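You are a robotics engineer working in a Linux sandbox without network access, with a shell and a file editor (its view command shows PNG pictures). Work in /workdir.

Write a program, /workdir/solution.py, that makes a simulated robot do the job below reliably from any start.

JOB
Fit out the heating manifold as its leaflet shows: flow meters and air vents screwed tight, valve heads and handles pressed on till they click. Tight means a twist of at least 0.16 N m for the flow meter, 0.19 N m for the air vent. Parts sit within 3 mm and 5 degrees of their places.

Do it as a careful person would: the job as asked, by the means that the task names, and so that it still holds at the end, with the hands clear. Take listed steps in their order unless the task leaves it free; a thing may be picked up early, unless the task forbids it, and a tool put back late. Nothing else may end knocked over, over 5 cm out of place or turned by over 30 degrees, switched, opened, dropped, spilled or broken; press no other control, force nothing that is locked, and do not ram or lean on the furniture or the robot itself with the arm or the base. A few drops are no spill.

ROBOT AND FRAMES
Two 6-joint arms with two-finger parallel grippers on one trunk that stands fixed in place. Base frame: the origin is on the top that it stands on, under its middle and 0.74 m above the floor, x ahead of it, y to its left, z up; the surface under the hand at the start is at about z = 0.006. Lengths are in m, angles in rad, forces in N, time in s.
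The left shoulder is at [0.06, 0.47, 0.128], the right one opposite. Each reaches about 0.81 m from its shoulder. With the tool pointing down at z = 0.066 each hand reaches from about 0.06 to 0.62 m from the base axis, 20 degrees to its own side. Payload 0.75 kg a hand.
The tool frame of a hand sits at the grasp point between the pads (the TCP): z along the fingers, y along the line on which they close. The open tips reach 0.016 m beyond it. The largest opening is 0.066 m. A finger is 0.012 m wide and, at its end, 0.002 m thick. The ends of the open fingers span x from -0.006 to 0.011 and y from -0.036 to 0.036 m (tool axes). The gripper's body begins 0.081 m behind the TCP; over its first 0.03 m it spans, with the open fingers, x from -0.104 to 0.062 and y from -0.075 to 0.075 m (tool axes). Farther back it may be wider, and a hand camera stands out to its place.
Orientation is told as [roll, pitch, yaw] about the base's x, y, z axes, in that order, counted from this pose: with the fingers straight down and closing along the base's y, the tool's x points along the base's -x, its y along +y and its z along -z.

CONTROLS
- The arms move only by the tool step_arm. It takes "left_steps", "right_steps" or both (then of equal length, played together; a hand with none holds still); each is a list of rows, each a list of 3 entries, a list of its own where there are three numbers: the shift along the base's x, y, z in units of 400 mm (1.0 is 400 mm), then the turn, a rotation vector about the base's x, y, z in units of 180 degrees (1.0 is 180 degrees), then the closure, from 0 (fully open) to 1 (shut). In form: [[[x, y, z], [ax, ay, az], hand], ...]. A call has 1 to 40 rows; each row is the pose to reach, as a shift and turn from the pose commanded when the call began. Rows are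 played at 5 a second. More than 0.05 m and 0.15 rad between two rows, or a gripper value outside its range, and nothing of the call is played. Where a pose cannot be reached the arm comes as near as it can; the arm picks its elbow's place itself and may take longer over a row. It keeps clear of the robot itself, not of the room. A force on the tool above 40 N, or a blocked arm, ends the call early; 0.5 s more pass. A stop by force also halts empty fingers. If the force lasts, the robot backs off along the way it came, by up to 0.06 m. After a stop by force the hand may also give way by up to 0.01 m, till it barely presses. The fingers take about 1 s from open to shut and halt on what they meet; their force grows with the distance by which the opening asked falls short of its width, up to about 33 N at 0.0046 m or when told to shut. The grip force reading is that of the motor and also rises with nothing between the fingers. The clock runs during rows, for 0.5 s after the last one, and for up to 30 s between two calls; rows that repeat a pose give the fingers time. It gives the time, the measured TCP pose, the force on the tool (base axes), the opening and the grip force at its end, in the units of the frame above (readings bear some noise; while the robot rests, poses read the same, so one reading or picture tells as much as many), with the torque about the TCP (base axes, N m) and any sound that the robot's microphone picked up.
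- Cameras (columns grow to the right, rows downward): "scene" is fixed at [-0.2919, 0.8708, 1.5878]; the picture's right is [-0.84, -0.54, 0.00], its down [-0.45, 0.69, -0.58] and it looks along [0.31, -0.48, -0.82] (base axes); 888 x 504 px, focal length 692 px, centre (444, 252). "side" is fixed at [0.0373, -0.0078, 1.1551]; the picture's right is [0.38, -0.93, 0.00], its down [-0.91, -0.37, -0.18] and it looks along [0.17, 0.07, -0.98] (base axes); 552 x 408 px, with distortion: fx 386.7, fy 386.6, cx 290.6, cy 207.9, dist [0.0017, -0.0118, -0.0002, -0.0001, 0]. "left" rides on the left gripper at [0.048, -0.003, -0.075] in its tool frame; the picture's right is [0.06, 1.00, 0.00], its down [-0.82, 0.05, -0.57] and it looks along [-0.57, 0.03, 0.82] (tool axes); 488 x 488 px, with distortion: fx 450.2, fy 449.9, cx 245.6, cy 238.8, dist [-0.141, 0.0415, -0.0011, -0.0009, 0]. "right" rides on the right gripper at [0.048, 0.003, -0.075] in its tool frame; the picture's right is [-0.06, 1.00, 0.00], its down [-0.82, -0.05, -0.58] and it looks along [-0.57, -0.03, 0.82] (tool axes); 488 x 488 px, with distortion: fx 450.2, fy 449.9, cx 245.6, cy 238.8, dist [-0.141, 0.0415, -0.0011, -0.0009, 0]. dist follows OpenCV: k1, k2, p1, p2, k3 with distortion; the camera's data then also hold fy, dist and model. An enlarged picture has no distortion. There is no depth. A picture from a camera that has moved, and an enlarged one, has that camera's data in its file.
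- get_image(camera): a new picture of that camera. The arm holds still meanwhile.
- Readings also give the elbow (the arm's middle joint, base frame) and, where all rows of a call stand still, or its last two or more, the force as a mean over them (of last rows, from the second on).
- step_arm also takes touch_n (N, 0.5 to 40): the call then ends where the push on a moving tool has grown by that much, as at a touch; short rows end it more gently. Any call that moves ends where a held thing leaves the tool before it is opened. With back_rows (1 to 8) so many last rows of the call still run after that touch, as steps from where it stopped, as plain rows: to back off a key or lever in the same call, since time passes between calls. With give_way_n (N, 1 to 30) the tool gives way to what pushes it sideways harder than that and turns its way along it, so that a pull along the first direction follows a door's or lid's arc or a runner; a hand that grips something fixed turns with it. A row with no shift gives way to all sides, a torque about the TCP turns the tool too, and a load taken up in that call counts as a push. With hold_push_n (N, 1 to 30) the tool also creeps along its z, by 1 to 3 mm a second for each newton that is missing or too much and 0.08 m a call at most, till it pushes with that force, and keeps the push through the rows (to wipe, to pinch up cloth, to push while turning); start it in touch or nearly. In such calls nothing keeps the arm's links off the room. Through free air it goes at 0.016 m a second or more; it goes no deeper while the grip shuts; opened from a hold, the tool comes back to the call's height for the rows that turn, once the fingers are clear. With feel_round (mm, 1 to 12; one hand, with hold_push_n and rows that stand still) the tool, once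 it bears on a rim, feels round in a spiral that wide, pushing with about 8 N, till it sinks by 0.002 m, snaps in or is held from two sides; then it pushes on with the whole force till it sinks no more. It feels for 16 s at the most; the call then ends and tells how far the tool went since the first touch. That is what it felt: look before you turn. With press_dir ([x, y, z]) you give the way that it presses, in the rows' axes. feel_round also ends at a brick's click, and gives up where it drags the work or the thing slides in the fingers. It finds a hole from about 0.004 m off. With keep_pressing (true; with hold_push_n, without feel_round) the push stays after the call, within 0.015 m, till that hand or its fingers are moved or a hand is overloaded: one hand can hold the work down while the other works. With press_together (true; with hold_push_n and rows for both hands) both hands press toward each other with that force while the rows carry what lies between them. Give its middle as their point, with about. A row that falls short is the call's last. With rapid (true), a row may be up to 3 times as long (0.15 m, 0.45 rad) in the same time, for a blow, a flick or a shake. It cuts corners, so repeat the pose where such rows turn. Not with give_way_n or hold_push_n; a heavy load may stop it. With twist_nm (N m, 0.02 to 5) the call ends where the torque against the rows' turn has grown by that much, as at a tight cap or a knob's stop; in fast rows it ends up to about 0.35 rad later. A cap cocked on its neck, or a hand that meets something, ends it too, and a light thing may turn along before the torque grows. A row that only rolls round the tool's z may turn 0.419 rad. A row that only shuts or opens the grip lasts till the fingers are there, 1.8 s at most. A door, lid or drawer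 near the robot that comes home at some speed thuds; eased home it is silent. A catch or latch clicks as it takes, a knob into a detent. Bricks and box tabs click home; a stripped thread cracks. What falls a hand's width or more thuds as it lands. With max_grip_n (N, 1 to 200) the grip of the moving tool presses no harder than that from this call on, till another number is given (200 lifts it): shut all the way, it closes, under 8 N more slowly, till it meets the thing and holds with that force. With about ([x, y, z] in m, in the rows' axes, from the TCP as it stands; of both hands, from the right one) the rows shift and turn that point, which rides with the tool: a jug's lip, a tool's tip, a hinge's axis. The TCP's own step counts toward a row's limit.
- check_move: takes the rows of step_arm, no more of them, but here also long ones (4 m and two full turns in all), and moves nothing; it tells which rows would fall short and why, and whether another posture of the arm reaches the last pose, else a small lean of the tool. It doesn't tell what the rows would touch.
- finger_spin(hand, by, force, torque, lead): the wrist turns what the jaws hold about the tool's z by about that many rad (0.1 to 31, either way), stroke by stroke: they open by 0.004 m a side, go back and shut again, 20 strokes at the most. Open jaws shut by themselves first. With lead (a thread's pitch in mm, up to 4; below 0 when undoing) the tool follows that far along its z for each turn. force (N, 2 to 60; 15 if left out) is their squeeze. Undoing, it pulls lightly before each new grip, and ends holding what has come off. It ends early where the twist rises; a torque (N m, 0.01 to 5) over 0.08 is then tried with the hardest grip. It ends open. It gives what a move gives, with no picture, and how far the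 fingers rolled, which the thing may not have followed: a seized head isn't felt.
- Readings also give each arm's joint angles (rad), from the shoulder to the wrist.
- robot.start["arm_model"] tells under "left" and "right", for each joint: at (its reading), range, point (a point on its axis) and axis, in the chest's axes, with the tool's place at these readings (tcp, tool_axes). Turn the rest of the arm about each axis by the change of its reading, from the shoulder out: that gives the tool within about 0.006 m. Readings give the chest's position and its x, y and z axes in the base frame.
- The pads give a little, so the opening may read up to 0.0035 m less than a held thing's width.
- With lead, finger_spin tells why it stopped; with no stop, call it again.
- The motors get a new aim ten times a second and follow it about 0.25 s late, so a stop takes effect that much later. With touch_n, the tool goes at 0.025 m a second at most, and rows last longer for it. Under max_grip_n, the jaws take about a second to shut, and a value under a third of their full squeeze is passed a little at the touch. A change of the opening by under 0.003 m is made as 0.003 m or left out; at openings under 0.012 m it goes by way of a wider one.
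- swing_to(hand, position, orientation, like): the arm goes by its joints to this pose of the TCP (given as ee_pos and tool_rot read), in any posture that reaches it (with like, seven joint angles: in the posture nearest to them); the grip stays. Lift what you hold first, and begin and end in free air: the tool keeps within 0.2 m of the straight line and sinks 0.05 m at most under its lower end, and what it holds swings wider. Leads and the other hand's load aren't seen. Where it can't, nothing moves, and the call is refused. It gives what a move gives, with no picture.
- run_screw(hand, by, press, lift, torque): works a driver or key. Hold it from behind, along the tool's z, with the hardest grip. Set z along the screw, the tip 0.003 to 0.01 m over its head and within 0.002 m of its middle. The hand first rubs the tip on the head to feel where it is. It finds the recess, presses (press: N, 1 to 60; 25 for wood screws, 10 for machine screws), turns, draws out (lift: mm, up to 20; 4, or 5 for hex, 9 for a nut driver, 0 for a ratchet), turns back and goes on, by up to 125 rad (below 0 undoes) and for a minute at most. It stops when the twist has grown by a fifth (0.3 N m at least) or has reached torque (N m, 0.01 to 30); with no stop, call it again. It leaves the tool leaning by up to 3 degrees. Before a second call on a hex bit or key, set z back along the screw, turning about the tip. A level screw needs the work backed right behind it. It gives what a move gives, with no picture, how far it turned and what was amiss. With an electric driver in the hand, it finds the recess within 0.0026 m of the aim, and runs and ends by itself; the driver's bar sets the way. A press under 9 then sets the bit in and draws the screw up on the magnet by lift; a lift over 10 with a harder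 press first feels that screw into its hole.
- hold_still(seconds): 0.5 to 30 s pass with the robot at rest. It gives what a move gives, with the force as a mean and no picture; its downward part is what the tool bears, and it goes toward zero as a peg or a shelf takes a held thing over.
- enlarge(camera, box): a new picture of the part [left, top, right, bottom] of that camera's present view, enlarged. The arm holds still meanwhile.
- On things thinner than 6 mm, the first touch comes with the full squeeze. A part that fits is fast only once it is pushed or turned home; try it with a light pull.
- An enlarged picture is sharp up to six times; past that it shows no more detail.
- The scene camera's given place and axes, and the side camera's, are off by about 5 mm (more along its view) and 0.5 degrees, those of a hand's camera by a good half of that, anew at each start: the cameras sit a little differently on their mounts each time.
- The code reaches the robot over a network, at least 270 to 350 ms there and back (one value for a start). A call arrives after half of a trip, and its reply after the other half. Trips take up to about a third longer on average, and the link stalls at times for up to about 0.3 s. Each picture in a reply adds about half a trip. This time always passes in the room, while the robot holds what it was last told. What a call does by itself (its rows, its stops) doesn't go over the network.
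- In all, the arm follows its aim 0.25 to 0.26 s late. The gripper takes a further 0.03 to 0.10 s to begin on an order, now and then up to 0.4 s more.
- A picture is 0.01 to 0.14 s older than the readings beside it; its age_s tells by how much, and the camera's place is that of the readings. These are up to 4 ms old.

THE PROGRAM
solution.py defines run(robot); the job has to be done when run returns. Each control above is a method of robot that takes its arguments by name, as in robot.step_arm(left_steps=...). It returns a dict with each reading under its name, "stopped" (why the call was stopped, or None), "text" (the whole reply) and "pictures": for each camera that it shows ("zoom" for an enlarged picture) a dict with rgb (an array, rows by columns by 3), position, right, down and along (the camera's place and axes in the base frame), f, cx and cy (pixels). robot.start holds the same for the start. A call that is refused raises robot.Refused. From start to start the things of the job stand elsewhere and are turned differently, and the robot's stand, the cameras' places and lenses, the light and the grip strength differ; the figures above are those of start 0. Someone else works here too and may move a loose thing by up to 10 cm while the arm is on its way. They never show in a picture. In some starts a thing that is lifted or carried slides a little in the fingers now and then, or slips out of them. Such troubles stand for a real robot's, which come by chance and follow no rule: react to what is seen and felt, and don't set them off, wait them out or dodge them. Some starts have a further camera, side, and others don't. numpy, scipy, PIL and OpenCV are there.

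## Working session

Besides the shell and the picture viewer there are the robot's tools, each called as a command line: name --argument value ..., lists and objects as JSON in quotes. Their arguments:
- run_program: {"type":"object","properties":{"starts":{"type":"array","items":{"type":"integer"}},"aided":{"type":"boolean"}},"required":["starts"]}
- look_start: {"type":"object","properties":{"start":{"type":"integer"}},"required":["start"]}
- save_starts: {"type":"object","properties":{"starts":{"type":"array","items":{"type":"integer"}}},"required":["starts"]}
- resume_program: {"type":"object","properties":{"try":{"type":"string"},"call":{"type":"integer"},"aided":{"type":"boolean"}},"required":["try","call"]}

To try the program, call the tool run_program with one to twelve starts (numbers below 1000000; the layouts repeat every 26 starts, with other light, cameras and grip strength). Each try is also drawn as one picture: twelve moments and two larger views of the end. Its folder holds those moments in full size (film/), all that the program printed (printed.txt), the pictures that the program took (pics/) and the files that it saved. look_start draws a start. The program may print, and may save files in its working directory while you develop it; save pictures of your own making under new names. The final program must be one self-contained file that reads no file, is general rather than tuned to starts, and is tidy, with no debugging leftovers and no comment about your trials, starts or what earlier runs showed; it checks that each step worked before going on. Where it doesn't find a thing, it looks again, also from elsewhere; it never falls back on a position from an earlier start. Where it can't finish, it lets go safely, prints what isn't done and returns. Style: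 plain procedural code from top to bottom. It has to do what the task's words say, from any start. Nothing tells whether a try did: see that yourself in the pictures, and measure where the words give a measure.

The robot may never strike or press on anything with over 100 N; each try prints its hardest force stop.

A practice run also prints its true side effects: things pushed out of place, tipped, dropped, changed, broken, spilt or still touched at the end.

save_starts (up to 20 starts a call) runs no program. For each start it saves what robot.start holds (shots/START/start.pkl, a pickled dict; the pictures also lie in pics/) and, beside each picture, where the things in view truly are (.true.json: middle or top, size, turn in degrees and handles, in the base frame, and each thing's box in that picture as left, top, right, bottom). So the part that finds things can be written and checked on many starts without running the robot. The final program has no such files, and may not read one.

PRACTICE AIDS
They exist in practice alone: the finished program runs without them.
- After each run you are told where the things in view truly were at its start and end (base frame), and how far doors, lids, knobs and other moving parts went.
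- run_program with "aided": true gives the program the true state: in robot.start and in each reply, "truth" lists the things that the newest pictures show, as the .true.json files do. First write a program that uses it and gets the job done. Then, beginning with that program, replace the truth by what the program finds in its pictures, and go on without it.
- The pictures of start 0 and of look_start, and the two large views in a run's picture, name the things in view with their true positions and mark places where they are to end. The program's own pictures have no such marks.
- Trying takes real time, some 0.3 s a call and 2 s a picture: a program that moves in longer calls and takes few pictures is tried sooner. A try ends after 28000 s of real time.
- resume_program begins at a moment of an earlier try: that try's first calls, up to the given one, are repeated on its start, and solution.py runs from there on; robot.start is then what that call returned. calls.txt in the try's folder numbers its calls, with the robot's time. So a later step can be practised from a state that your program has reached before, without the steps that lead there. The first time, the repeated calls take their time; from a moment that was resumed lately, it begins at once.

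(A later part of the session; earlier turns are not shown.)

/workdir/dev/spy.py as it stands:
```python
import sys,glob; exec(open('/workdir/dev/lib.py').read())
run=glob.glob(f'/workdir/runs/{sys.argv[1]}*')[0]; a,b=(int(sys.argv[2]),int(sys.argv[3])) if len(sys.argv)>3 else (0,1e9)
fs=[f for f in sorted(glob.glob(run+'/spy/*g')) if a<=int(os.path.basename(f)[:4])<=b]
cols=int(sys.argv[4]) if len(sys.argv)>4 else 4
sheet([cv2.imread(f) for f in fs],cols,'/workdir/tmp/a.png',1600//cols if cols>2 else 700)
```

```bash
cd /workdir && grep -v '  > ' runs/030_start26/log.txt | grep -v checkpoint | cut -c1-170 | sed -n 136,185p; python3 dev/spy.py 030 105 192 5
```

```text
[461] laid [ 2.3 -1.3 -3.8]
[463] choose red handle [-113.  319.    8.] [0.86 0.5  0.  ] left 0.056 [ 0.785  0.    -0.002  0.011] pick 1.82 seat -9 total 2.35 18
[467] close 0.62 189 2.59 11.6 [ 1.6  0.7 -1. ] [-0.9 -0.3  0.7]
[470] at grasp [-0.8 -0.  -0. ]
[474] in hand 0.58 256 d [-0.1  0.   1. ] [-0.2 -0.   0.2] at [-112.6  318.5   64.8] [49.3 29.2]
[475] lay by [-115.  270.   13.] [-0. -0.  1.] 5.73
[477] in hand 0.61 256 d [-0.3  0.1  0.8] [ 0.  -0.8  0. ] at [-113.9  270.4   60.5] [0.  0.4]
[481] laid [ 1.  -1.1 -0.5]
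[483] choose red handle [-114.  269.   13.] [-0. -0.  1.] left 0.016 [0.131 0.    0.003 0.01 ] pick 1.85 seat 1.61 total 3.46 22
[487] close 0.42 176 1.78 6.9 [ 2.8  0.8 -0.5] [0.6 0.3 3.2]
[490] at grasp [-0.7  0.7  0.3]
[494] in hand 0.5 225 d [-0.   1.   0.9] [-0.1 -0.5  0. ] at [-110.8  272.7   69.1] [ 0.1 -0.5]
[494] to seat [0.045 0.136] 1.55 [ 0.78  0.36  1.4   0.06  1.29 -0.81]
[497] in hand 0.57 233 d [-4.  -0.   7.1] [-0.1 -0.1  0. ] at [ 44.2 131.8 164.6] [-0.1 -0.2]
[500] in hand 0.61 231 d [-6.1  0.1 10.1] [  0.1 -12.5   0. ] at [ 45.1 127.3 134.4] [ 0.1 12.4]
[503] above [-0.8 -0.5 16.7]
[505] touch [-2.1  0.3 11.4]
[507] felt [ -8.    8.1 -20.6]
[509] in hand 0.56 236 d [-0.6  0.2  1. ] [-0.2 -8.7 -0. ] at [ 37.3 143.7 103.3] [-0.6  9.3]
[509] rests [ -7.7   7.7 -21.7] True
[513] in hand 0.65 256 d [-4.5 -0.2  5.3] [ -0.1 -10.3   0. ] at [ 44.5 135.7 143. ] [ 0.2 10.6]
[518] above [ 0.6 -0.8 14.6]
[519] touch [ 1.1  0.4 -5.3]
[521] in hand 0.59 232 d [ 5.7 -0.1 -8.4] [-0.1 10.7 -0.1] at [ 46.  138.2 129.8] [ -0.  -10.6]
[521] rests [1.  2.2 4.8] True
[527] on seat 0.19 229 [ 0.3 -0.5  6.6] [-0.9 -0.8  0.5]
[527] SEAT red handle empty
[531] found red handle [123. 217.   8.] [-0.98  0.18  0.  ] 2.26 0.7 5
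[531] choose red handle [123. 217.   8.] [-0.98  0.18  0.  ] left 0.056 [1.571 0.    0.002 0.012] pick 1.75 seat -9 total 1.16 5
[535] close 0.6 177 2.67 10.8 [ 0.4 -0.  -0.1] [-0.2 -0.   0.3]
[541] at grasp [ 3.  -0.1 -5.3]
[545] in hand 0.51 257 d [-1.9 -0.   4.5] [-0.  -4.1 -0.2] at [121.9 218.   61.3] [-56.2  10.1]
[546] lay by [-115.  320.    8.] [0.87 0.5  0.  ] 4.61
[548] in hand 0.63 254 d [ 0.1 -0.1 -0.5] [ 0.  -0.1 -0. ] at [-112.1  319.7   53.2] [49.5 28.9]
[552] laid [ 1.1 -1.4 -4.2]
[554] choose red handle [-114.  319.    8.] [0.87 0.5  0.  ] left 0.056 [ 0.785  0.    -0.002  0.011] pick 1.82 seat -9 total 2.35 18
[558] close 0.6 189 2.55 11.6 [-1.7 -1.5 -1.2] [-1.5  0.5  0.8]
[561] at grasp [-0.9  0.3 -1.2]
[565] in hand 0.63 258 d [0.2 0.  1.5] [ 0.3  4.3 -0.3] at [-118.6  316.8   64.8] [48.6 29.8]
[566] lay by [-115.  270.   13.] [-0. -0.  1.] 5.73
[568] in hand 0.58 258 d [-0.2  0.   0.4] [ 0. -1. -0.] at [-113.8  270.4   60.6] [0.2 0.1]
[572] laid [ 0.8  0.  -0.4]
[574] choose red handle [-114.  270.   13.] [-0. -0.  1.] left 0.016 [0.131 0.    0.003 0.01 ] pick 1.85 seat 1.61 total 3.46 22
[578] close 0.39 187 1.94 6.7 [ 1.8  1.1 -0.6] [0.4 0.4 3.3]
[581] at grasp [-1.3 -1.2 -0.7]
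[585] in hand 0.44 232 d [-0.2  1.1 -0.5] [-0.2  0.7  0. ] at [-115.5  271.6   71.8] [ 0.9 -1.2]
[585] to seat [0.045 0.136] 1.51 [ 0.77  0.35  1.42  0.08  1.27 -0.81]
[588] in hand 0.55 232 d [ 0.1  0.  -0.6] [-0.6  0.9  0.1] at [ 41.4 135.1 170.7] [-0.5 -1.2]
[591] in hand 0.53 232 d [ 0.4 -0.  -0.9] [-0.1  0.6  0. ] at [ 44.8 136.1 148.8] [-0.4 -0.4]
[595] above [ 0.4 -0.5 16.9]
```

View /workdir/tmp/a.png

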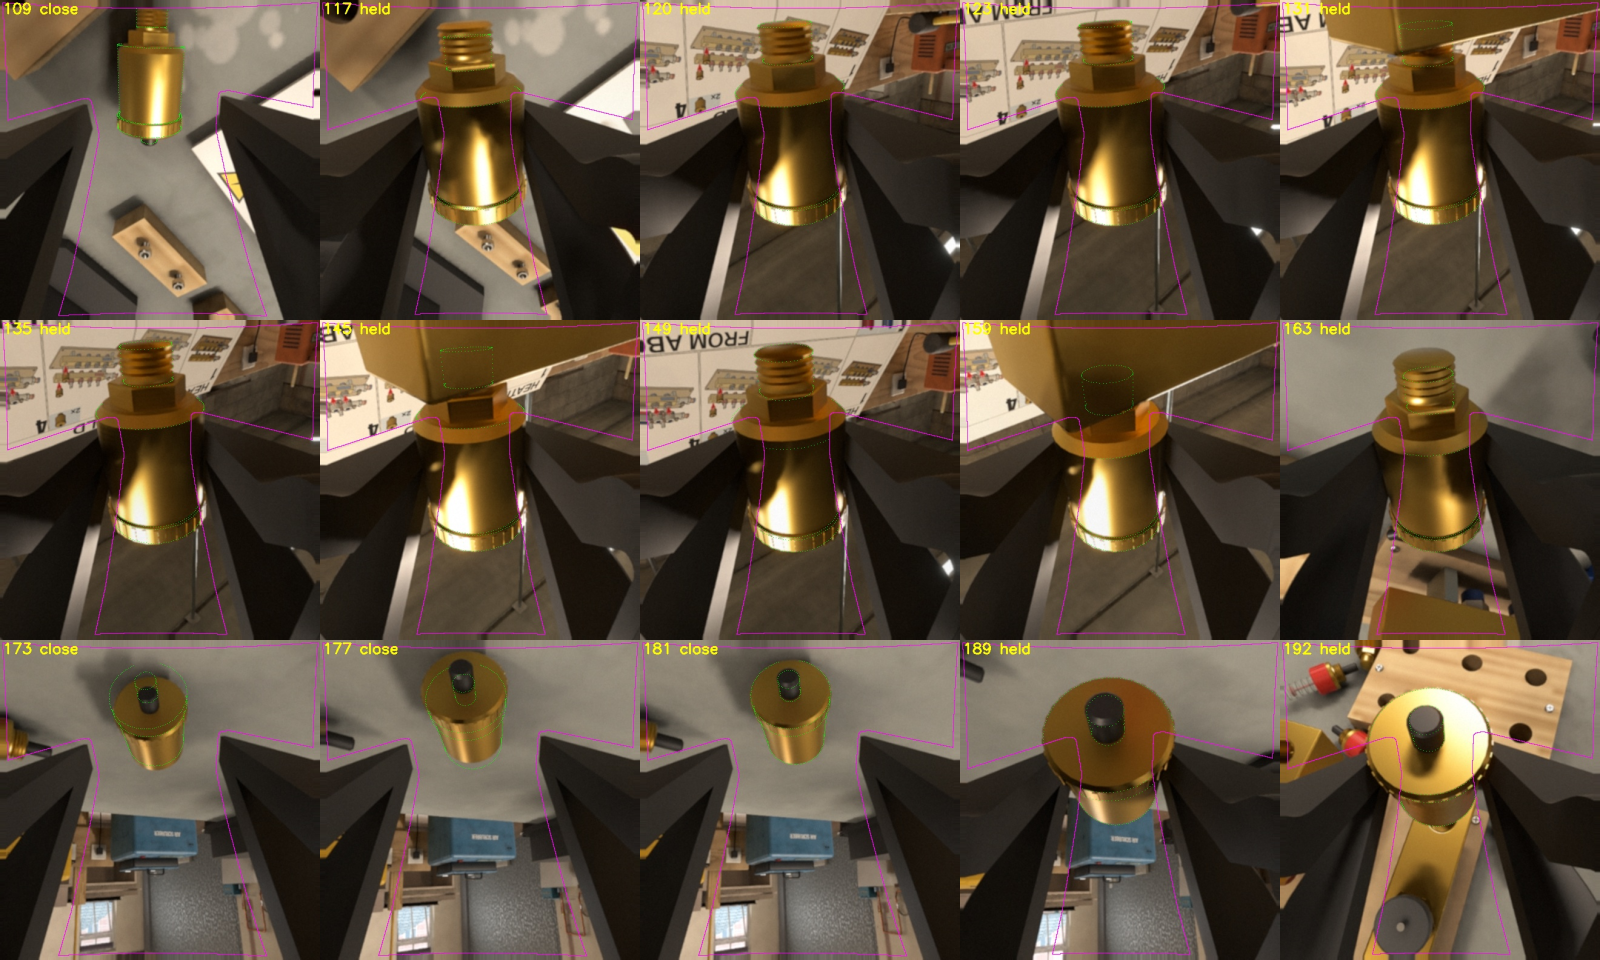

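```bash
cd /workdir; wc -l src/*.py; cat build.py; cat src/a_geometry.py src/b_models.py src/c_arms.py
```

```text
  184 src/a_geometry.py
   62 src/b_models.py
  103 src/c_arms.py
  162 src/d_vision.py
  101 src/e_motion.py
  115 src/f_plan.py
  103 src/g_calib.py
  173 src/h_parts.py
  115 src/i_survey.py
  224 src/j_grips.py
  144 src/k_hold.py
  174 src/l_fasten.py
   63 src/m_run.py
   49 src/x_dev.py
 1772 total
"""build.py [exp]: concatenates src into solution.py; with a name, appends the dev harness and exp/NAME.py"""
import glob,sys,re
core=''.join(open(f).read() for f in sorted(glob.glob('/workdir/src/[a-w]_*.py')))
if len(sys.argv)>1:
    out=core+open('/workdir/src/x_dev.py').read()+''.join(open(f'/workdir/exp/{n}.py').read() for n in sys.argv[1:])
else:
    out=''.join(l for l in core.splitlines(True) if not re.match(r'\s*(note|checkpoint)\(',l)).rstrip()+'\n'
open('/workdir/solution.py','w').write(out); compile(out,'solution.py','exec'); print(len(out.splitlines()),'lines')
"""Fit out the heating manifold: flow meters, air vents, valve heads, handles.

All places are reckoned in the manifold's frame (origin under the middle of its
ports, x away from the robot, y along the pipes toward the ball valves, z up).
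"""
from itertools import product
from types import SimpleNamespace as Record

import cv2
import numpy as np
from scipy.optimize import least_squares
from scipy.spatial.transform import Rotation

HANDS = ("left", "right")
X, Y, Z = np.eye(3)
S = Record()  # what is known of the robot and the bench; filled in by run()


# ---------------------------------------------------------------- frames

def turn(vector):
    return Rotation.from_rotvec(vector).as_matrix()


def turn_of(matrix):
    return Rotation.from_matrix(matrix[..., :3, :3]).as_rotvec()


def frame(rot=np.eye(3), pos=(0, 0, 0)):
    pose = np.zeros(np.shape(rot)[:-2] + (4, 4))
    pose[..., :3, :3], pose[..., :3, 3], pose[..., 3, 3] = rot, pos, 1
    return pose


def shift(vector):
    return frame(pos=vector)


def spin(vector, about=np.zeros(3)):
    rot = turn(vector)
    return frame(rot, about - rot @ about)


def carry(pose, points):
    return points @ pose[:3, :3].T + pose[:3, 3]


def length(vectors):
    return np.linalg.norm(vectors, axis=-1)


def unit(vectors):
    return vectors / (length(vectors)[..., None] + 1e-12)


def angle_between(a, b):
    return np.arctan2(length(np.cross(a, b)), np.dot(a, b))


def axis_frame(axis, pos):
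    """A frame with its z along axis and its x level."""
    z = unit(np.asarray(axis, float))
    x = unit(np.cross(Z, z)) if abs(z[2]) < 0.999 else unit(np.cross(Y, z))
    return frame(np.column_stack([x, np.cross(z, x), z]), pos)


invert = np.linalg.inv


# ---------------------------------------------------------------- solids

def prism(corners, half, pose, colour=None, sharp=True):
    """A convex polygon (counter-clockwise) drawn out along z. Sharp: its edges show."""
    corners = np.array(corners, float)
    normals = unit(np.roll(corners, -1, 0) - corners)[:, ::-1] * [1, -1]
    return Record(pose=pose, half=half, radius=length(corners).max(), corners=corners, normals=normals,
                  offsets=(normals * corners).sum(1), colour=colour, sharp=sharp)


def box(x, y, z, colour=None, sharp=True):
    a, b = (x[1] - x[0]) / 2, (y[1] - y[0]) / 2
    return prism([(a, b), (-a, b), (-a, -b), (a, -b)], (z[1] - z[0]) / 2,
                 shift(np.mean([x, y, z], 1)), colour, sharp)


def rod(a, b, radius, colour=None, sharp=True):
    """A cylinder from a to b; with a equal to b, the rim of an upright hole."""
    a, b = np.array(a, float), np.array(b, float)
    return Record(pose=axis_frame(b - a if length(b - a) else Z, (a + b) / 2), half=length(b - a) / 2,
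                  radius=radius, corners=None, colour=colour, sharp=sharp)


def lathe(*sections):
    return [rod(low * Z, high * Z, *rest) for low, high, *rest in sections]


def placed(solids, pose):
    return [Record(**{**vars(s), "pose": pose @ s.pose}) for s in solids]


def corners_of(solid):
    around = np.arange(16) * np.pi / 8
    flat = solid.radius * np.column_stack([np.cos(around), np.sin(around)]) if solid.corners is None else solid.corners
    return carry(solid.pose, np.column_stack([np.repeat(flat, 2, 0), np.tile([-solid.half, solid.half], len(flat))]))


def surface_of(solids, step=0.002):
    """Points all over the solids' sides and ends."""
    points = []
    for solid in solids:
        low, high = corners_of(solid).reshape(-1, 2, 3).swapaxes(0, 1)
        ring = np.vstack([np.linspace(a, b, 1 + int(length(b - a) / step), False) for a, b in zip(low, np.roll(low, -1, 0))])
        rise = np.linspace(0, 1, 2 + int(2 * solid.half / step))[:, None, None] * (high[0] - low[0])
        inner = np.vstack([low.mean(0) + scale * (ring[::2] - low.mean(0)) for scale in (0.4, 0.7)])
        points += [(ring + rise).reshape(-1, 3), (inner + rise[[0, -1]]).reshape(-1, 3)]
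    return np.vstack(points)


def distance_to(solid, points):
    local = (points - solid.pose[:3, 3]) @ solid.pose[:3, :3]
    if solid.corners is None:
        side = np.hypot(local[..., 0], local[..., 1]) - solid.radius
    else:
        side = (local[..., :2] @ solid.normals.T - solid.offsets).max(-1)
    end = np.abs(local[..., 2]) - solid.half
    return np.hypot(np.maximum(side, 0), np.maximum(end, 0)) + np.minimum(np.maximum(side, end), 0)


def ray_entry(solid, eye, rays, shrink=0.0):
    """How far along each ray (in units of its length) the solid is entered; inf if it is missed."""
    o, d = (eye - solid.pose[:3, 3]) @ solid.pose[:3, :3], rays @ solid.pose[:3, :3] + 1e-12
    ends = (np.array([[-1], [1]]) * (solid.half - shrink) - o[2]) / d[:, 2]
    near, far = ends.min(0), ends.max(0)
    if solid.corners is None:
        a, b = d[:, 0] ** 2 + d[:, 1] ** 2, d[:, :2] @ o[:2]
        root = np.sqrt(np.maximum(b * b - a * (o[:2] @ o[:2] - (solid.radius - shrink) ** 2), 0))
        near, far = np.maximum(near, (-b - root) / a), np.minimum(far, (-b + root) / a)
    else:
        rate = solid.normals @ d[:, :2].T
        cut = (solid.offsets - shrink - solid.normals @ o[:2])[:, None] / rate
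        near = np.maximum(near, np.where(rate < 0, cut, -np.inf).max(0))
        far = np.minimum(far, np.where(rate > 0, cut, np.inf).min(0))
    return np.where((near < far) & (far > 0), near, np.inf)


def hidden(solids, eye, points):
    """Which of the points the solids cover, seen from eye."""
    covered, rays = np.zeros(len(points), bool), points - eye
    solids = [s for s in solids if s.half > 0.0006]
    if not solids or not len(points):
        return covered
    centres = np.array([s.pose[:3, 3] for s in solids]) - eye
    aside = (centres ** 2).sum(1) - ((unit(rays) @ centres.T) ** 2).max(0)
    for solid, squared in zip(solids, aside):
        if squared < solid.radius ** 2 + solid.half ** 2:
            covered |= ray_entry(solid, eye, rays, 0.0005) < 1
    return covered


def outline(solids, eye, step):
    """Points along the edges and contours of solids as seen from eye, with their tangents."""
    points, tangents = [], []
    for solid in (s for s in solids if s.sharp):
        ends = (-solid.half, solid.half) if solid.half else (0,)
        flat, runs, lines = solid.corners, [], []
        if flat is None:
            count = max(int(9 * solid.radius / step), 10)
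            around = np.arange(count) * 2 * np.pi / count
            ring = np.column_stack([np.cos(around), np.sin(around), 0 * around])
            runs = [(ring * solid.radius + z * Z, ring[:, [1, 0, 2]] * [-1, 1, 0]) for z in ends]
            e = (eye - solid.pose[:3, 3]) @ solid.pose[:3, :3]
            graze = np.arctan2(e[1], e[0]) + np.array([-1, 1]) * np.arccos(solid.radius / max(length(e[:2]), solid.radius))
            flat = solid.radius * np.column_stack([np.cos(graze), np.sin(graze)])
        else:
            lines = [((*a, z), (*b, z)) for a, b in zip(flat, np.roll(flat, -1, 0)) for z in ends]
        for a, b in np.array(lines + [((*p, -solid.half), (*p, solid.half)) for p in flat]):
            count = round(length(b - a) / step)
            along = (np.arange(count)[:, None] + 0.5) / max(count, 1)
            runs.append((a + along * (b - a), np.tile(unit(b - a), (count, 1))))
        points.append(carry(solid.pose, np.vstack([p for p, _ in runs])))
        tangents.append(np.vstack([t for _, t in runs]) @ solid.pose[:3, :3].T)
    return np.vstack(points), np.vstack(tangents)


# ---------------------------------------------------------------- the manifold and its parts

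FLOW, RETURN = np.array([0.045, 0, 0.108]), np.array([-0.045, 0, 0.074])  # middle of each bar's top
PORTS_Y, VENT_Y, STEM_Y = (-0.075, -0.025, 0.025, 0.075), -0.135, 0.136
BOARD_TOP, RACK_TOP = 0.012, 0.028
METER_HOLES = [np.array([x, y, RACK_TOP]) for x in (-0.08, -0.02) for y in (-0.235, -0.295)]
VENT_HOLES = [np.array([0.042, y, RACK_TOP]) for y in (-0.235, -0.295)]


def manifold_solids():
    solids = [box((-0.075, 0.075), (-0.165, 0.175), (0, BOARD_TOP), "wood"),
              box((-0.108, 0.07), (-0.323, -0.207), (0, RACK_TOP), "wood")]
    solids += [rod(p, p, 0.0097) for p in METER_HOLES] + [rod(p, p, 0.0067) for p in VENT_HOLES]
    for top, colour in ((FLOW, "red"), (RETURN, "blue")):
        across = (-0.0169, 0.0169)
        bar = [box(across, (-0.155, 0.1075), (-0.033, 0), "brass"),
               box((-0.0170, -0.0169), (0.044, 0.0985), (-0.025, -0.0087), colour),
               box(across, (0.094, 0.106), (BOARD_TOP - top[2], -0.033)),
               box(across, (-0.111, -0.099), (BOARD_TOP - top[2], -0.033)),
               rod(VENT_Y * Y, VENT_Y * Y, 0.008),
               box((-0.0035, 0.0035), (STEM_Y - 0.006, STEM_Y + 0.006), (0.004, 0.0153)),
               rod((0, STEM_Y, 0.001), (0, STEM_Y, 0.004), 0.0097),
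               rod((0, 0.1075, -0.0165), (0, 0.165, -0.0165), 0.0175, None, False),
               rod((0, 0.165, -0.0165), (0, 0.181, -0.0165), 0.011, None, False),
               rod((0, 0.181, -0.0165), (0, 0.188, -0.0165), 0.0124, colour)]
        bar += [rod((0, y, -0.051), (0, y, -0.033), 0.01, colour, False) for y in PORTS_Y]
        solids += placed(bar, shift(top))
    spigot = lathe((0, 0.0055, 0.016, None, False), (0.0055, 0.0163, 0.014), (0.0163, 0.0205, 0.0018))
    for y in PORTS_Y:
        solids += [rod(FLOW + y * Y, FLOW + y * Y, 0.0095)] + placed(spigot, shift(RETURN + y * Y))
    return solids


def handle_solids(colour):
    wing = [(0.0095, -0.008), (0.024, -0.005), (0.028, -0.0015), (0.028, 0.011), (0.022, 0.013), (0.0095, 0.004)]
    wings = [prism(wing, 0.004, spin(a * Z) @ spin(np.pi / 2 * X), colour) for a in (0, np.pi)]
    return [box((-0.0095, 0.0095), (-0.008, 0.008), (-0.013, 0.004), colour)] + wings


MANIFOLD = manifold_solids()
SHAPES = {
    "flow meter": lathe((-0.039, -0.0235, 0.004, "dark"), (-0.0235, -0.015, 0.0088, "brass"),
                        (-0.015, -0.0115, 0.0128, "brass"), (-0.0115, 0.0055, 0.0133, "red"),
                        (0.0055, 0.039, 0.007, "clear")),
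    "air vent": lathe((-0.033, -0.024, 0.007, "brass"), (-0.024, -0.018, 0.0095, "brass", False),
                      (-0.018, -0.016, 0.0145, "brass", False), (-0.016, 0.018, 0.016, "brass"),
                      (0.018, 0.0245, 0.017, "brass"), (0.0245, 0.033, 0.0043, "dark")),
    "valve head": lathe((-0.0275, -0.0115, 0.0195, "grey"), (-0.0115, 0.0225, 0.020, "white"),
                        (0.0225, 0.0258, 0.0175, "white", False), (0.0258, 0.0275, 0.008, "blue")),
    "red handle": handle_solids("red"),
    "blue handle": handle_solids("blue"),
}
# Where the middle of each part sits when it is home, in the leaflet's order.
HOMES = {
    "flow meter": [shift(FLOW + y * Y + 0.015 * Z) for y in PORTS_Y],
    "air vent": [shift(top + VENT_Y * Y + 0.024 * Z) for top in (FLOW, RETURN)],
    "valve head": [shift(RETURN + y * Y + 0.0335 * Z) for y in PORTS_Y],
    "red handle": [shift(FLOW + STEM_Y * Y + 0.017 * Z) @ spin(np.pi / 2 * Z)],
    "blue handle": [shift(RETURN + STEM_Y * Y + 0.017 * Z) @ spin(np.pi / 2 * Z)],
}


# ---------------------------------------------------------------- the arms

SIDE = {"left": -1.0, "right": 1.0}
UPPER_ARM, UPPER_BEND, FOREARM, HAND = np.hypot(0.3, 0.05955), np.arctan2(0.05955, 0.3), 0.3, 0.1997
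JOINT_LOW = np.array([-1.0, -1.3, 0.34, -2.95, -1.75, -2.95])
JOINT_HIGH = np.array([1.31, 1.17, 2.65, 2.95, 2.12, 2.95])
FRICTION = np.array([4.7, 11.7, 7.5, 1.5, 1.5, 6.0]) * 1e-3  # by how much each joint trails its aim
DOWN = np.diag([-1.0, 1, -1])
OPEN = 0.066
# A finger's cross-sections in the tool frame: z, x from, x to, inner face, outer face (from its pad).
FINGER = np.array([(0.016, -0.004, 0.0095, 0, 0.002), (0.0, -0.009, 0.013, 0.0, 0.009),
                   (-0.03, -0.0205, 0.0195, 0.002, 0.022), (-0.053, -0.028, 0.028, 0.005, 0.028),
                   (-0.075, -0.028, 0.028, 0.006, 0.028)])
# Balls (x, y, z, radius) that cover the gripper's body, cameras and wrist.
PALM = np.array([(x, y, -0.09, 0.015) for x in (-0.008, 0.019) for y in np.linspace(-0.063, 0.063, 7)]
                + [(x, y, z, 0.018) for x, z in ((-0.065, -0.128), (-0.098, -0.113)) for y in (-0.012, 0.012)]
                + [(0.052, 0, -0.083, 0.016), (-0.008, 0, -0.118, 0.036), (-0.003, 0, -0.16, 0.033), (0, 0, -0.2, 0.04)])


def about(axis, angles):
    """Rotation matrices about one coordinate axis."""
    i, j = (axis + 1) % 3, (axis + 2) % 3
    rot = np.zeros(np.shape(angles) + (3, 3))
    rot[..., axis, axis], rot[..., i, i], rot[..., j, j] = 1, np.cos(angles), np.cos(angles)
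    rot[..., j, i], rot[..., i, j] = np.sin(angles), -np.sin(angles)
    return rot


def shoulder(hand):
    return np.array([0.06, -0.47 * SIDE[hand], 0.128])


def linkage(hand, joints):
    """Tool pose and elbow in the robot's own frame, for one or many sets of joint angles."""
    q, side = np.moveaxis(joints, -1, 0), SIDE[hand]
    heading = about(2, side * q[0])
    elbow = shoulder(hand) + (heading @ about(1, q[1] + UPPER_BEND))[..., 2] * UPPER_ARM
    forearm = heading @ about(1, q[1] + q[2])
    rot = forearm @ about(2, side * q[3]) @ about(1, q[4]) @ about(2, side * q[5])
    return frame(rot, elbow + forearm[..., 2] * FOREARM + rot[..., 2] * HAND), elbow


def solve_linkage(hand, poses, bend):
    """Joint angles for poses in the robot's own frame, the wrist bent down (+1) or up (-1)."""
    rot, side = poses[..., :3, :3], SIDE[hand]
    wrist = poses[..., :3, 3] - rot[..., 2] * HAND - shoulder(hand)
    heading = np.arctan2(wrist[..., 1], wrist[..., 0])
    fold = np.arccos(np.clip((length(wrist) ** 2 - UPPER_ARM ** 2 - FOREARM ** 2) / (2 * UPPER_ARM * FOREARM), -1, 1))
    lean = (np.arctan2(length(wrist[..., :2]), wrist[..., 2])
            - np.arctan2(FOREARM * np.sin(fold), UPPER_ARM + FOREARM * np.cos(fold)))
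    n = np.swapaxes(about(2, heading) @ about(1, lean + fold), -1, -2) @ rot
    return np.stack([side * heading, lean - UPPER_BEND, fold + UPPER_BEND,
                     side * np.arctan2(bend * n[..., 1, 2], bend * n[..., 0, 2]),
                     bend * np.arccos(np.clip(n[..., 2, 2], -1, 1)),
                     side * np.arctan2(bend * n[..., 2, 1], -bend * n[..., 2, 0])], -1)


def tool_at(hand, joints):
    """Where the tool truly is when the joints read like this."""
    arm = S.arms[hand]
    return arm.base @ linkage(hand, joints + arm.offsets)[0]


def joints_for(hand, poses, bend=1):
    arm = S.arms[hand]
    return solve_linkage(hand, invert(arm.base) @ poses, bend) - arm.offsets


def reachable(joints):
    """Within the joints' ranges, and neither elbow nor wrist straight."""
    return ((joints > JOINT_LOW) & (joints < JOINT_HIGH)).all(-1) & (np.abs(joints[..., 4]) > 0.28)


def read_pose(hand, reply):
    return frame(Rotation.from_euler("xyz", reply[hand + "_tool_rot"]).as_matrix() @ DOWN, reply[hand + "_ee_pos"])


def bend_now(hand):
    return 1 if S.last[hand + "_joint angles"][5] > 0 else -1


def joints_now(hand):
    return solve_linkage(hand, read_pose(hand, S.last), bend_now(hand))


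def tool_now(hand):
    return tool_at(hand, joints_now(hand))


def sag(hand, joints):
    """By how much gravity leaves the joints past their aim."""
    pose = linkage(hand, joints)[0]
    reach = length((pose[..., :3, 3] - 0.11 * pose[..., :3, 2] - shoulder(hand))[..., :2])
    return 0.04 * reach[..., None] * np.eye(6)[1] + 0.010 * np.eye(6)[2]


def finger_points(opening, count=11):
    z = np.linspace(FINGER[0, 0], FINGER[-1, 0], count)
    x0, x1, inner, outer = (np.interp(-z, -FINGER[:, 0], FINGER[:, k]) for k in range(1, 5))
    return np.array([np.column_stack([x0 + t * (x1 - x0), side * (opening / 2 + face), z])
                     for side in (-1, 1) for t in (0, 0.5, 1) for face in (inner, outer)]).reshape(2, -1, 3)
```

```bash
cd /workdir; cat src/d_vision.py src/e_motion.py
```

```text
# ---------------------------------------------------------------- pictures

def camera_pose(picture):
    return frame(np.column_stack([picture["right"], picture["down"], picture["along"]]), picture["position"])


def project(view, points):
    local = (points - view.pose[:3, 3]) @ view.pose[:3, :3]
    return local[..., :2] / np.maximum(local[..., 2:], 1e-3) * view.f + view.centre


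def rays_through(view, pixels):
    return np.insert((pixels - view.centre) / view.f, 2, 1, -1) @ view.pose[:3, :3].T


def drop_onto(view, pixels, height):
    """The points at this height that the pixels show."""
    rays, eye = rays_through(view, pixels), view.pose[:3, 3]
    return eye + rays * (height - eye[2]) / np.minimum(rays[..., 2:], -1e-3)


def paint(view, clouds, grow=0):
    """A mask of the picture that the convex hulls of these point clouds cover."""
    mask = np.zeros(view.free.shape, np.uint8)
    for cloud in clouds:
        depth = (cloud - view.pose[:3, 3]) @ view.pose[:3, 2] - 0.012
        front, back = cloud[depth > 0], cloud[depth <= 0]
        part = (depth[depth > 0, None] / (depth[depth > 0, None] - depth[depth <= 0]))[..., None]
        cloud = np.vstack([front, (front[:, None] + part * (back - front[:, None])).reshape(-1, 3)])
        if len(cloud):
            cv2.fillConvexPoly(mask, cv2.convexHull(project(view, cloud).round().astype(np.int32)), 1)
    return cv2.dilate(mask, cv2.getStructuringElement(cv2.MORPH_ELLIPSE, (2 * grow + 1,) * 2)) > 0


def make_view(picture, pose):
    """A picture freed of its distortion, with the place of its camera."""
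    rgb, f, margin = picture["rgb"], picture["f"], 20 * ("dist" in picture)
    centre = np.array([picture["cx"], picture["cy"]]) - 0.5
    lens = np.array([[f, 0, centre[0]], [0, picture.get("fy", f), centre[1]], [0, 0, 1]])
    centre = centre + margin
    size = np.array(rgb.shape[1::-1])
    u, v = cv2.initUndistortRectifyMap(lens, np.array(picture.get("dist", np.zeros(5))), None,
                                       np.array([[f, 0, centre[0]], [0, f, centre[1]], [0, 0, 1]]),
                                       tuple(size + 2 * margin), cv2.CV_32FC1)
    rgb = cv2.remap(rgb, u, v, cv2.INTER_CUBIC, borderMode=cv2.BORDER_REPLICATE)
    return Record(rgb=rgb, tone=cv2.GaussianBlur(np.sqrt(rgb.astype(np.float32) / 255 + 0.02), (0, 0), 0.8),
                  f=f, centre=centre, pose=pose, free=(u > 2) & (v > 2) & (u < size[0] - 3) & (v < size[1] - 3))


def hand_view(hand, picture, opening):
    arm, joints = S.arms[hand], joints_now(hand)
    tool = tool_at(hand, joints)
    view = make_view(picture, tool @ arm.mount)
    view.hand, view.joints, view.tool = hand, joints, tool
    fingers = [carry(tool, finger) for finger in finger_points(opening)]
    view.free &= ~paint(view, fingers, int(arm.doubt * view.f / 0.1))
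    return view


def is_free(view, pixels):
    size = np.array(view.free.shape[::-1])
    u, v = np.moveaxis(np.clip(pixels.round(), 0, size - 1).astype(int), -1, 0)
    return view.free[v, u]


def seen_outline(view, solids, blockers, step):
    """The visible points of the solids' outline, their pixels and their normals in the picture."""
    eye = view.pose[:3, 3]
    points, tangents = outline(solids, eye, step)
    pixels = project(view, points)
    keep = is_free(view, pixels) & (points[:, 2] > 0.0005)
    keep[keep] = ~hidden(solids + blockers, eye, points[keep])
    along = unit(project(view, points + 1e-4 * tangents) - pixels)
    return points[keep], pixels[keep], along[keep, ::-1] * [-1, 1]


def sample(image, pixels):
    return cv2.remap(image, pixels.astype(np.float32), None, cv2.INTER_LINEAR, borderMode=cv2.BORDER_REPLICATE)


def nearest_edges(view, pixels, normals, reach):
    """For each pixel, how far along its normal the likeliest edge lies, and whether there is one."""
    t = np.arange(-reach - 1, reach + 1.01, 0.5)
    across = pixels[:, None] + t[:, None] * normals[:, None]
    tone = sum(sample(view.tone, across + a * normals[:, None, ::-1] * [1, -1]) for a in (-1.5, 0, 1.5)) / 3
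    slope = length(tone[:, 2:] - tone[:, :-2])
    before, here, after = slope[:, :-2], slope[:, 1:-1], slope[:, 2:]
    merit = ((here >= after) & (here > before)) * np.sqrt(here) * np.exp(-0.85 * (t[2:-2] / reach) ** 2)
    best = (np.arange(len(pixels)), merit.argmax(1))
    before, here, after = before[best], here[best], after[best]
    offset = t[2:-2][best[1]] + 0.25 * (before - after) / np.minimum(before - 2 * here + after, -1e-6)
    return offset, (here > 0.02) & (merit[best] > 0)


def nudged(pose, change, axes):
    return frame(turn(axes @ change[3:]) @ pose[:3, :3], pose[:3, 3] + axes @ change[:3])


def fit_outline(views, solids, start, doubt, reaches, step, blockers=(), axes=np.eye(3)):
    """Pull the solids' pose onto the edges in the views.

    doubt: by how much start may be off, in shifts along and turns about the axes.
    Gives the pose, the share of the outline that lies on edges, its length, and how sure the fit is.
    """
    change, prior = np.zeros(6), np.diag(np.array(doubt, float) ** -2)
    fit = Record(pose=start, share=0.0, count=0, sureness=prior)
    for reach in reaches:
        rows, offsets, found = [], [], []
        for view in views:
            points, pixels, normals = seen_outline(view, placed(solids, fit.pose), list(blockers), step)
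            if len(points):
                depth = (points - view.pose[:3, 3]) @ view.pose[:3, 2]
                pull = np.column_stack([normals * view.f, -(normals * (pixels - view.centre)).sum(1)])
                pull = pull @ view.pose[:3, :3].T / depth[:, None]
                rows.append(np.hstack([pull @ axes, np.cross(points - fit.pose[:3, 3], pull) @ axes]))
                offset, good = nearest_edges(view, pixels, normals, reach)
                offsets.append(offset)
                found.append(good)
        if sum(map(len, rows)) < 10:
            return Record(pose=start, share=0.0, count=0, sureness=prior)
        rows, offsets, found = np.vstack(rows), np.hstack(offsets), np.hstack(found)
        scale, move = max(reach / 4, 0.5), np.zeros(6)
        for _ in range(8):
            weight = found / (1 + ((rows @ move - offsets) / scale) ** 2) ** 2 / (3 * scale) ** 2
            sureness = rows.T @ (rows * weight[:, None]) + prior
            move = np.linalg.solve(sureness, rows.T @ (weight * offsets) - prior @ change)
        change += move
        fit = Record(pose=nudged(start, change, axes), count=len(rows), sureness=sureness,
                     share=np.mean(found & (np.abs(rows @ move - offsets) < 2 * scale)))
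    return fit


def edge_maps(view, shrink):
    """How much each pixel of the shrunk picture looks like an edge, for eight directions."""
    tone = cv2.resize(view.tone, None, fx=1 / shrink, fy=1 / shrink, interpolation=cv2.INTER_AREA)
    gx, gy = cv2.Sobel(tone, cv2.CV_32F, 1, 0) / 8, cv2.Sobel(tone, cv2.CV_32F, 0, 1) / 8
    xx, xy, yy = (gx * gx).sum(2), (gx * gy).sum(2), (gy * gy).sum(2)
    strength, direction = 1 - 0.02 / (np.sqrt(xx + yy) + 0.02), np.arctan2(2 * xy, xx - yy) / 2
    free = cv2.resize(view.free.astype(np.float32), tone.shape[1::-1], interpolation=cv2.INTER_AREA) > 0.99
    maps = [cv2.dilate(strength * np.cos(direction - i * np.pi / 8) ** 16, np.ones((3, 3))) for i in range(8)]
    return np.array([(cv2.GaussianBlur(m, (0, 0), 0.8) - cv2.blur(m, (15, 15))) * free for m in maps])


def slide_outline(view, solids, poses, span, step, blockers=(), shrink=2):
    """Slide the outline for each pose over the picture by up to span (rad); gives scores and the best poses."""
    n = int(span * view.f / shrink)
    maps, results = np.pad(edge_maps(view, shrink), ((0, 0), (n + 1, n + 1), (n + 1, n + 1))), []
    for pose in poses:
        _, pixels, normals = seen_outline(view, placed(solids, pose), list(blockers), step)
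        if len(pixels) < 10:
            continue
        bins = np.round(np.arctan2(normals[:, 1], normals[:, 0]) / np.pi * 8).astype(int) % 8
        weights = (np.bincount(bins, minlength=8) + 10.0) ** -0.5
        score = np.zeros((2 * n + 1, 2 * n + 1), np.float32)
        for (u, v), i in zip(np.round((pixels + 0.5) / shrink + 0.5).astype(int), bins):
            score += weights[i] * maps[i, v:v + 2 * n + 1, u:u + 2 * n + 1]
        v, u = np.unravel_index(score.argmax(), score.shape)
        old, new = unit(rays_through(view, pixels.mean(0) + np.array([[0, 0], [u - n, v - n]]) * shrink))
        results.append((score.max(), spin(np.cross(old, new), view.pose[:3, 3]) @ pose))
    return sorted(results, key=lambda r: -r[0])


# ---------------------------------------------------------------- moving

def call(name, **arguments):
    reply = getattr(S.robot, name)(**arguments)
    if "left_ee_pos" in reply:
        S.last = reply
    if reply.get("heard"):
        S.heard.append(str(reply["heard"]))
    return reply


def look(hand):
    """A view from the hand's camera, taken once the arm has come to rest."""
    call("hold_still", seconds=0.5)
    return hand_view(hand, call("get_image", camera=hand)["pictures"][hand], S.last[hand + "_grip_width"])


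def swing(hand, joints):
    arm = S.arms[hand]
    arm.aim = linkage(hand, joints - sag(hand, joints) + arm.trim)[0]
    call("swing_to", hand=hand, position=arm.aim[:3, 3].tolist(), like=np.insert(joints, 2, 0).tolist(),
         orientation=Rotation.from_matrix(arm.aim[:3, :3] @ DOWN).as_euler("xyz").tolist())


def relax(hand):
    """Aim the arm at where it is. After a stop or a push the robot does not tell its aim."""
    try:
        swing(hand, joints_now(hand))
    except S.robot.Refused:
        note('relax refused')
        S.arms[hand].trim = np.zeros(6)


def play(hand, aims, **options):
    """Send poses in the robot's own frame as rows; gives the reply."""
    arm = S.arms[hand]
    for first in range(0, len(aims), 40):
        batch = aims[first:first + 40]
        rows = [[((aim[:3, 3] - arm.aim[:3, 3]) / 0.4).tolist(),
                 (turn_of(aim[:3, :3] @ arm.aim[:3, :3].T) / np.pi).tolist(), arm.closure] for aim in batch]
        reply = call("step_arm", **{hand + "_steps": rows}, **options)
        arm.aim = batch[-1]
        if reply["stopped"] or "hold_push_n" in options or "out of reach" in reply["text"]:
            relax(hand)
            break
    return reply


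def follow(hand, path, stride=0.04, **options):
    """Move along a path of joint readings, allowing for sag and friction."""
    arm, path = S.arms[hand], np.array(path)
    travel = path[-1] - path[max(len(path) - 2, 0)]
    arm.way = np.where(np.abs(travel) > 0.002, np.sign(travel), arm.way)
    aims = np.vstack([solve_linkage(hand, arm.aim, bend_now(hand)),
                      path[1:] - sag(hand, path[1:]) + arm.trim + 0.6 * FRICTION * arm.way])
    fine = linkage(hand, np.vstack([np.linspace(a, b, 2 + int(np.abs(b - a).max() / 0.004))[1:]
                                    for a, b in zip(aims, aims[1:])]))[0]
    fine = np.concatenate([arm.aim[None], fine])
    cost = np.cumsum(np.maximum(length(np.diff(fine[:, :3, 3], axis=0)) / stride,
                                length(turn_of(fine[1:] @ invert(fine[:-1]))) / 0.135))
    count = int(cost[-1] + 1 + min(cost[-1], 3))
    pace = np.minimum(np.arange(count, 0, -1) / 4, 1) ** 1.5
    rows = np.append(np.searchsorted(cost, cost[-1] * np.cumsum(pace)[:-1] / pace.sum()), len(cost) - 1)
    return play(hand, list(fine[1:][rows]), **options)


def straight(start, end, step=0.008):
    """Poses along a straight line, both ends included."""
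    rotation = turn_of(end[:3, :3] @ start[:3, :3].T)
    t = np.linspace(0, 1, 2 + int(max(length(end[:3, 3] - start[:3, 3]), 0.15 * length(rotation)) / step))[:, None]
    return frame(turn(t * rotation) @ start[:3, :3], start[:3, 3] + t * (end[:3, 3] - start[:3, 3]))


def glide(hand, goal, stride=0.02, **options):
    return follow(hand, joints_for(hand, straight(tool_now(hand), goal), bend_now(hand)), stride, **options)


def settle(hand, goal, within=0.0012, tries=6, tip=np.zeros(3)):
    """Correct the aim till the tool's point tip is where goal puts it; gives the miss that is left."""
    arm, wanted = S.arms[hand], joints_for(hand, goal, bend_now(hand))
    for left in range(tries, -1, -1):
        pose = tool_now(hand)
        miss = max(length((carry(pose, tip) - carry(goal, tip)) * [1, 1, 0.5]), 0.06 * length(turn_of(invert(goal) @ pose)))
        if miss < within or not left:
            return miss
        error = np.clip(wanted - joints_now(hand), -0.03, 0.03)
        arm.trim = np.clip(arm.trim + 0.8 * error, -0.04, 0.04)
        follow(hand, [wanted - error, wanted])


def set_opening(hand, opening, **options):
    arm = S.arms[hand]
    arm.closure = float(np.clip(1 - opening / OPEN, 0, 1))
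    return play(hand, [arm.aim], **options)


def pointing(pos, heading=0.0, tilt=0.0):
    """The tool at pos, its fingers tilted from straight down toward heading, its camera behind them."""
    return frame(turn(heading * Z) @ turn(-tilt * Y) @ DOWN, pos)
```

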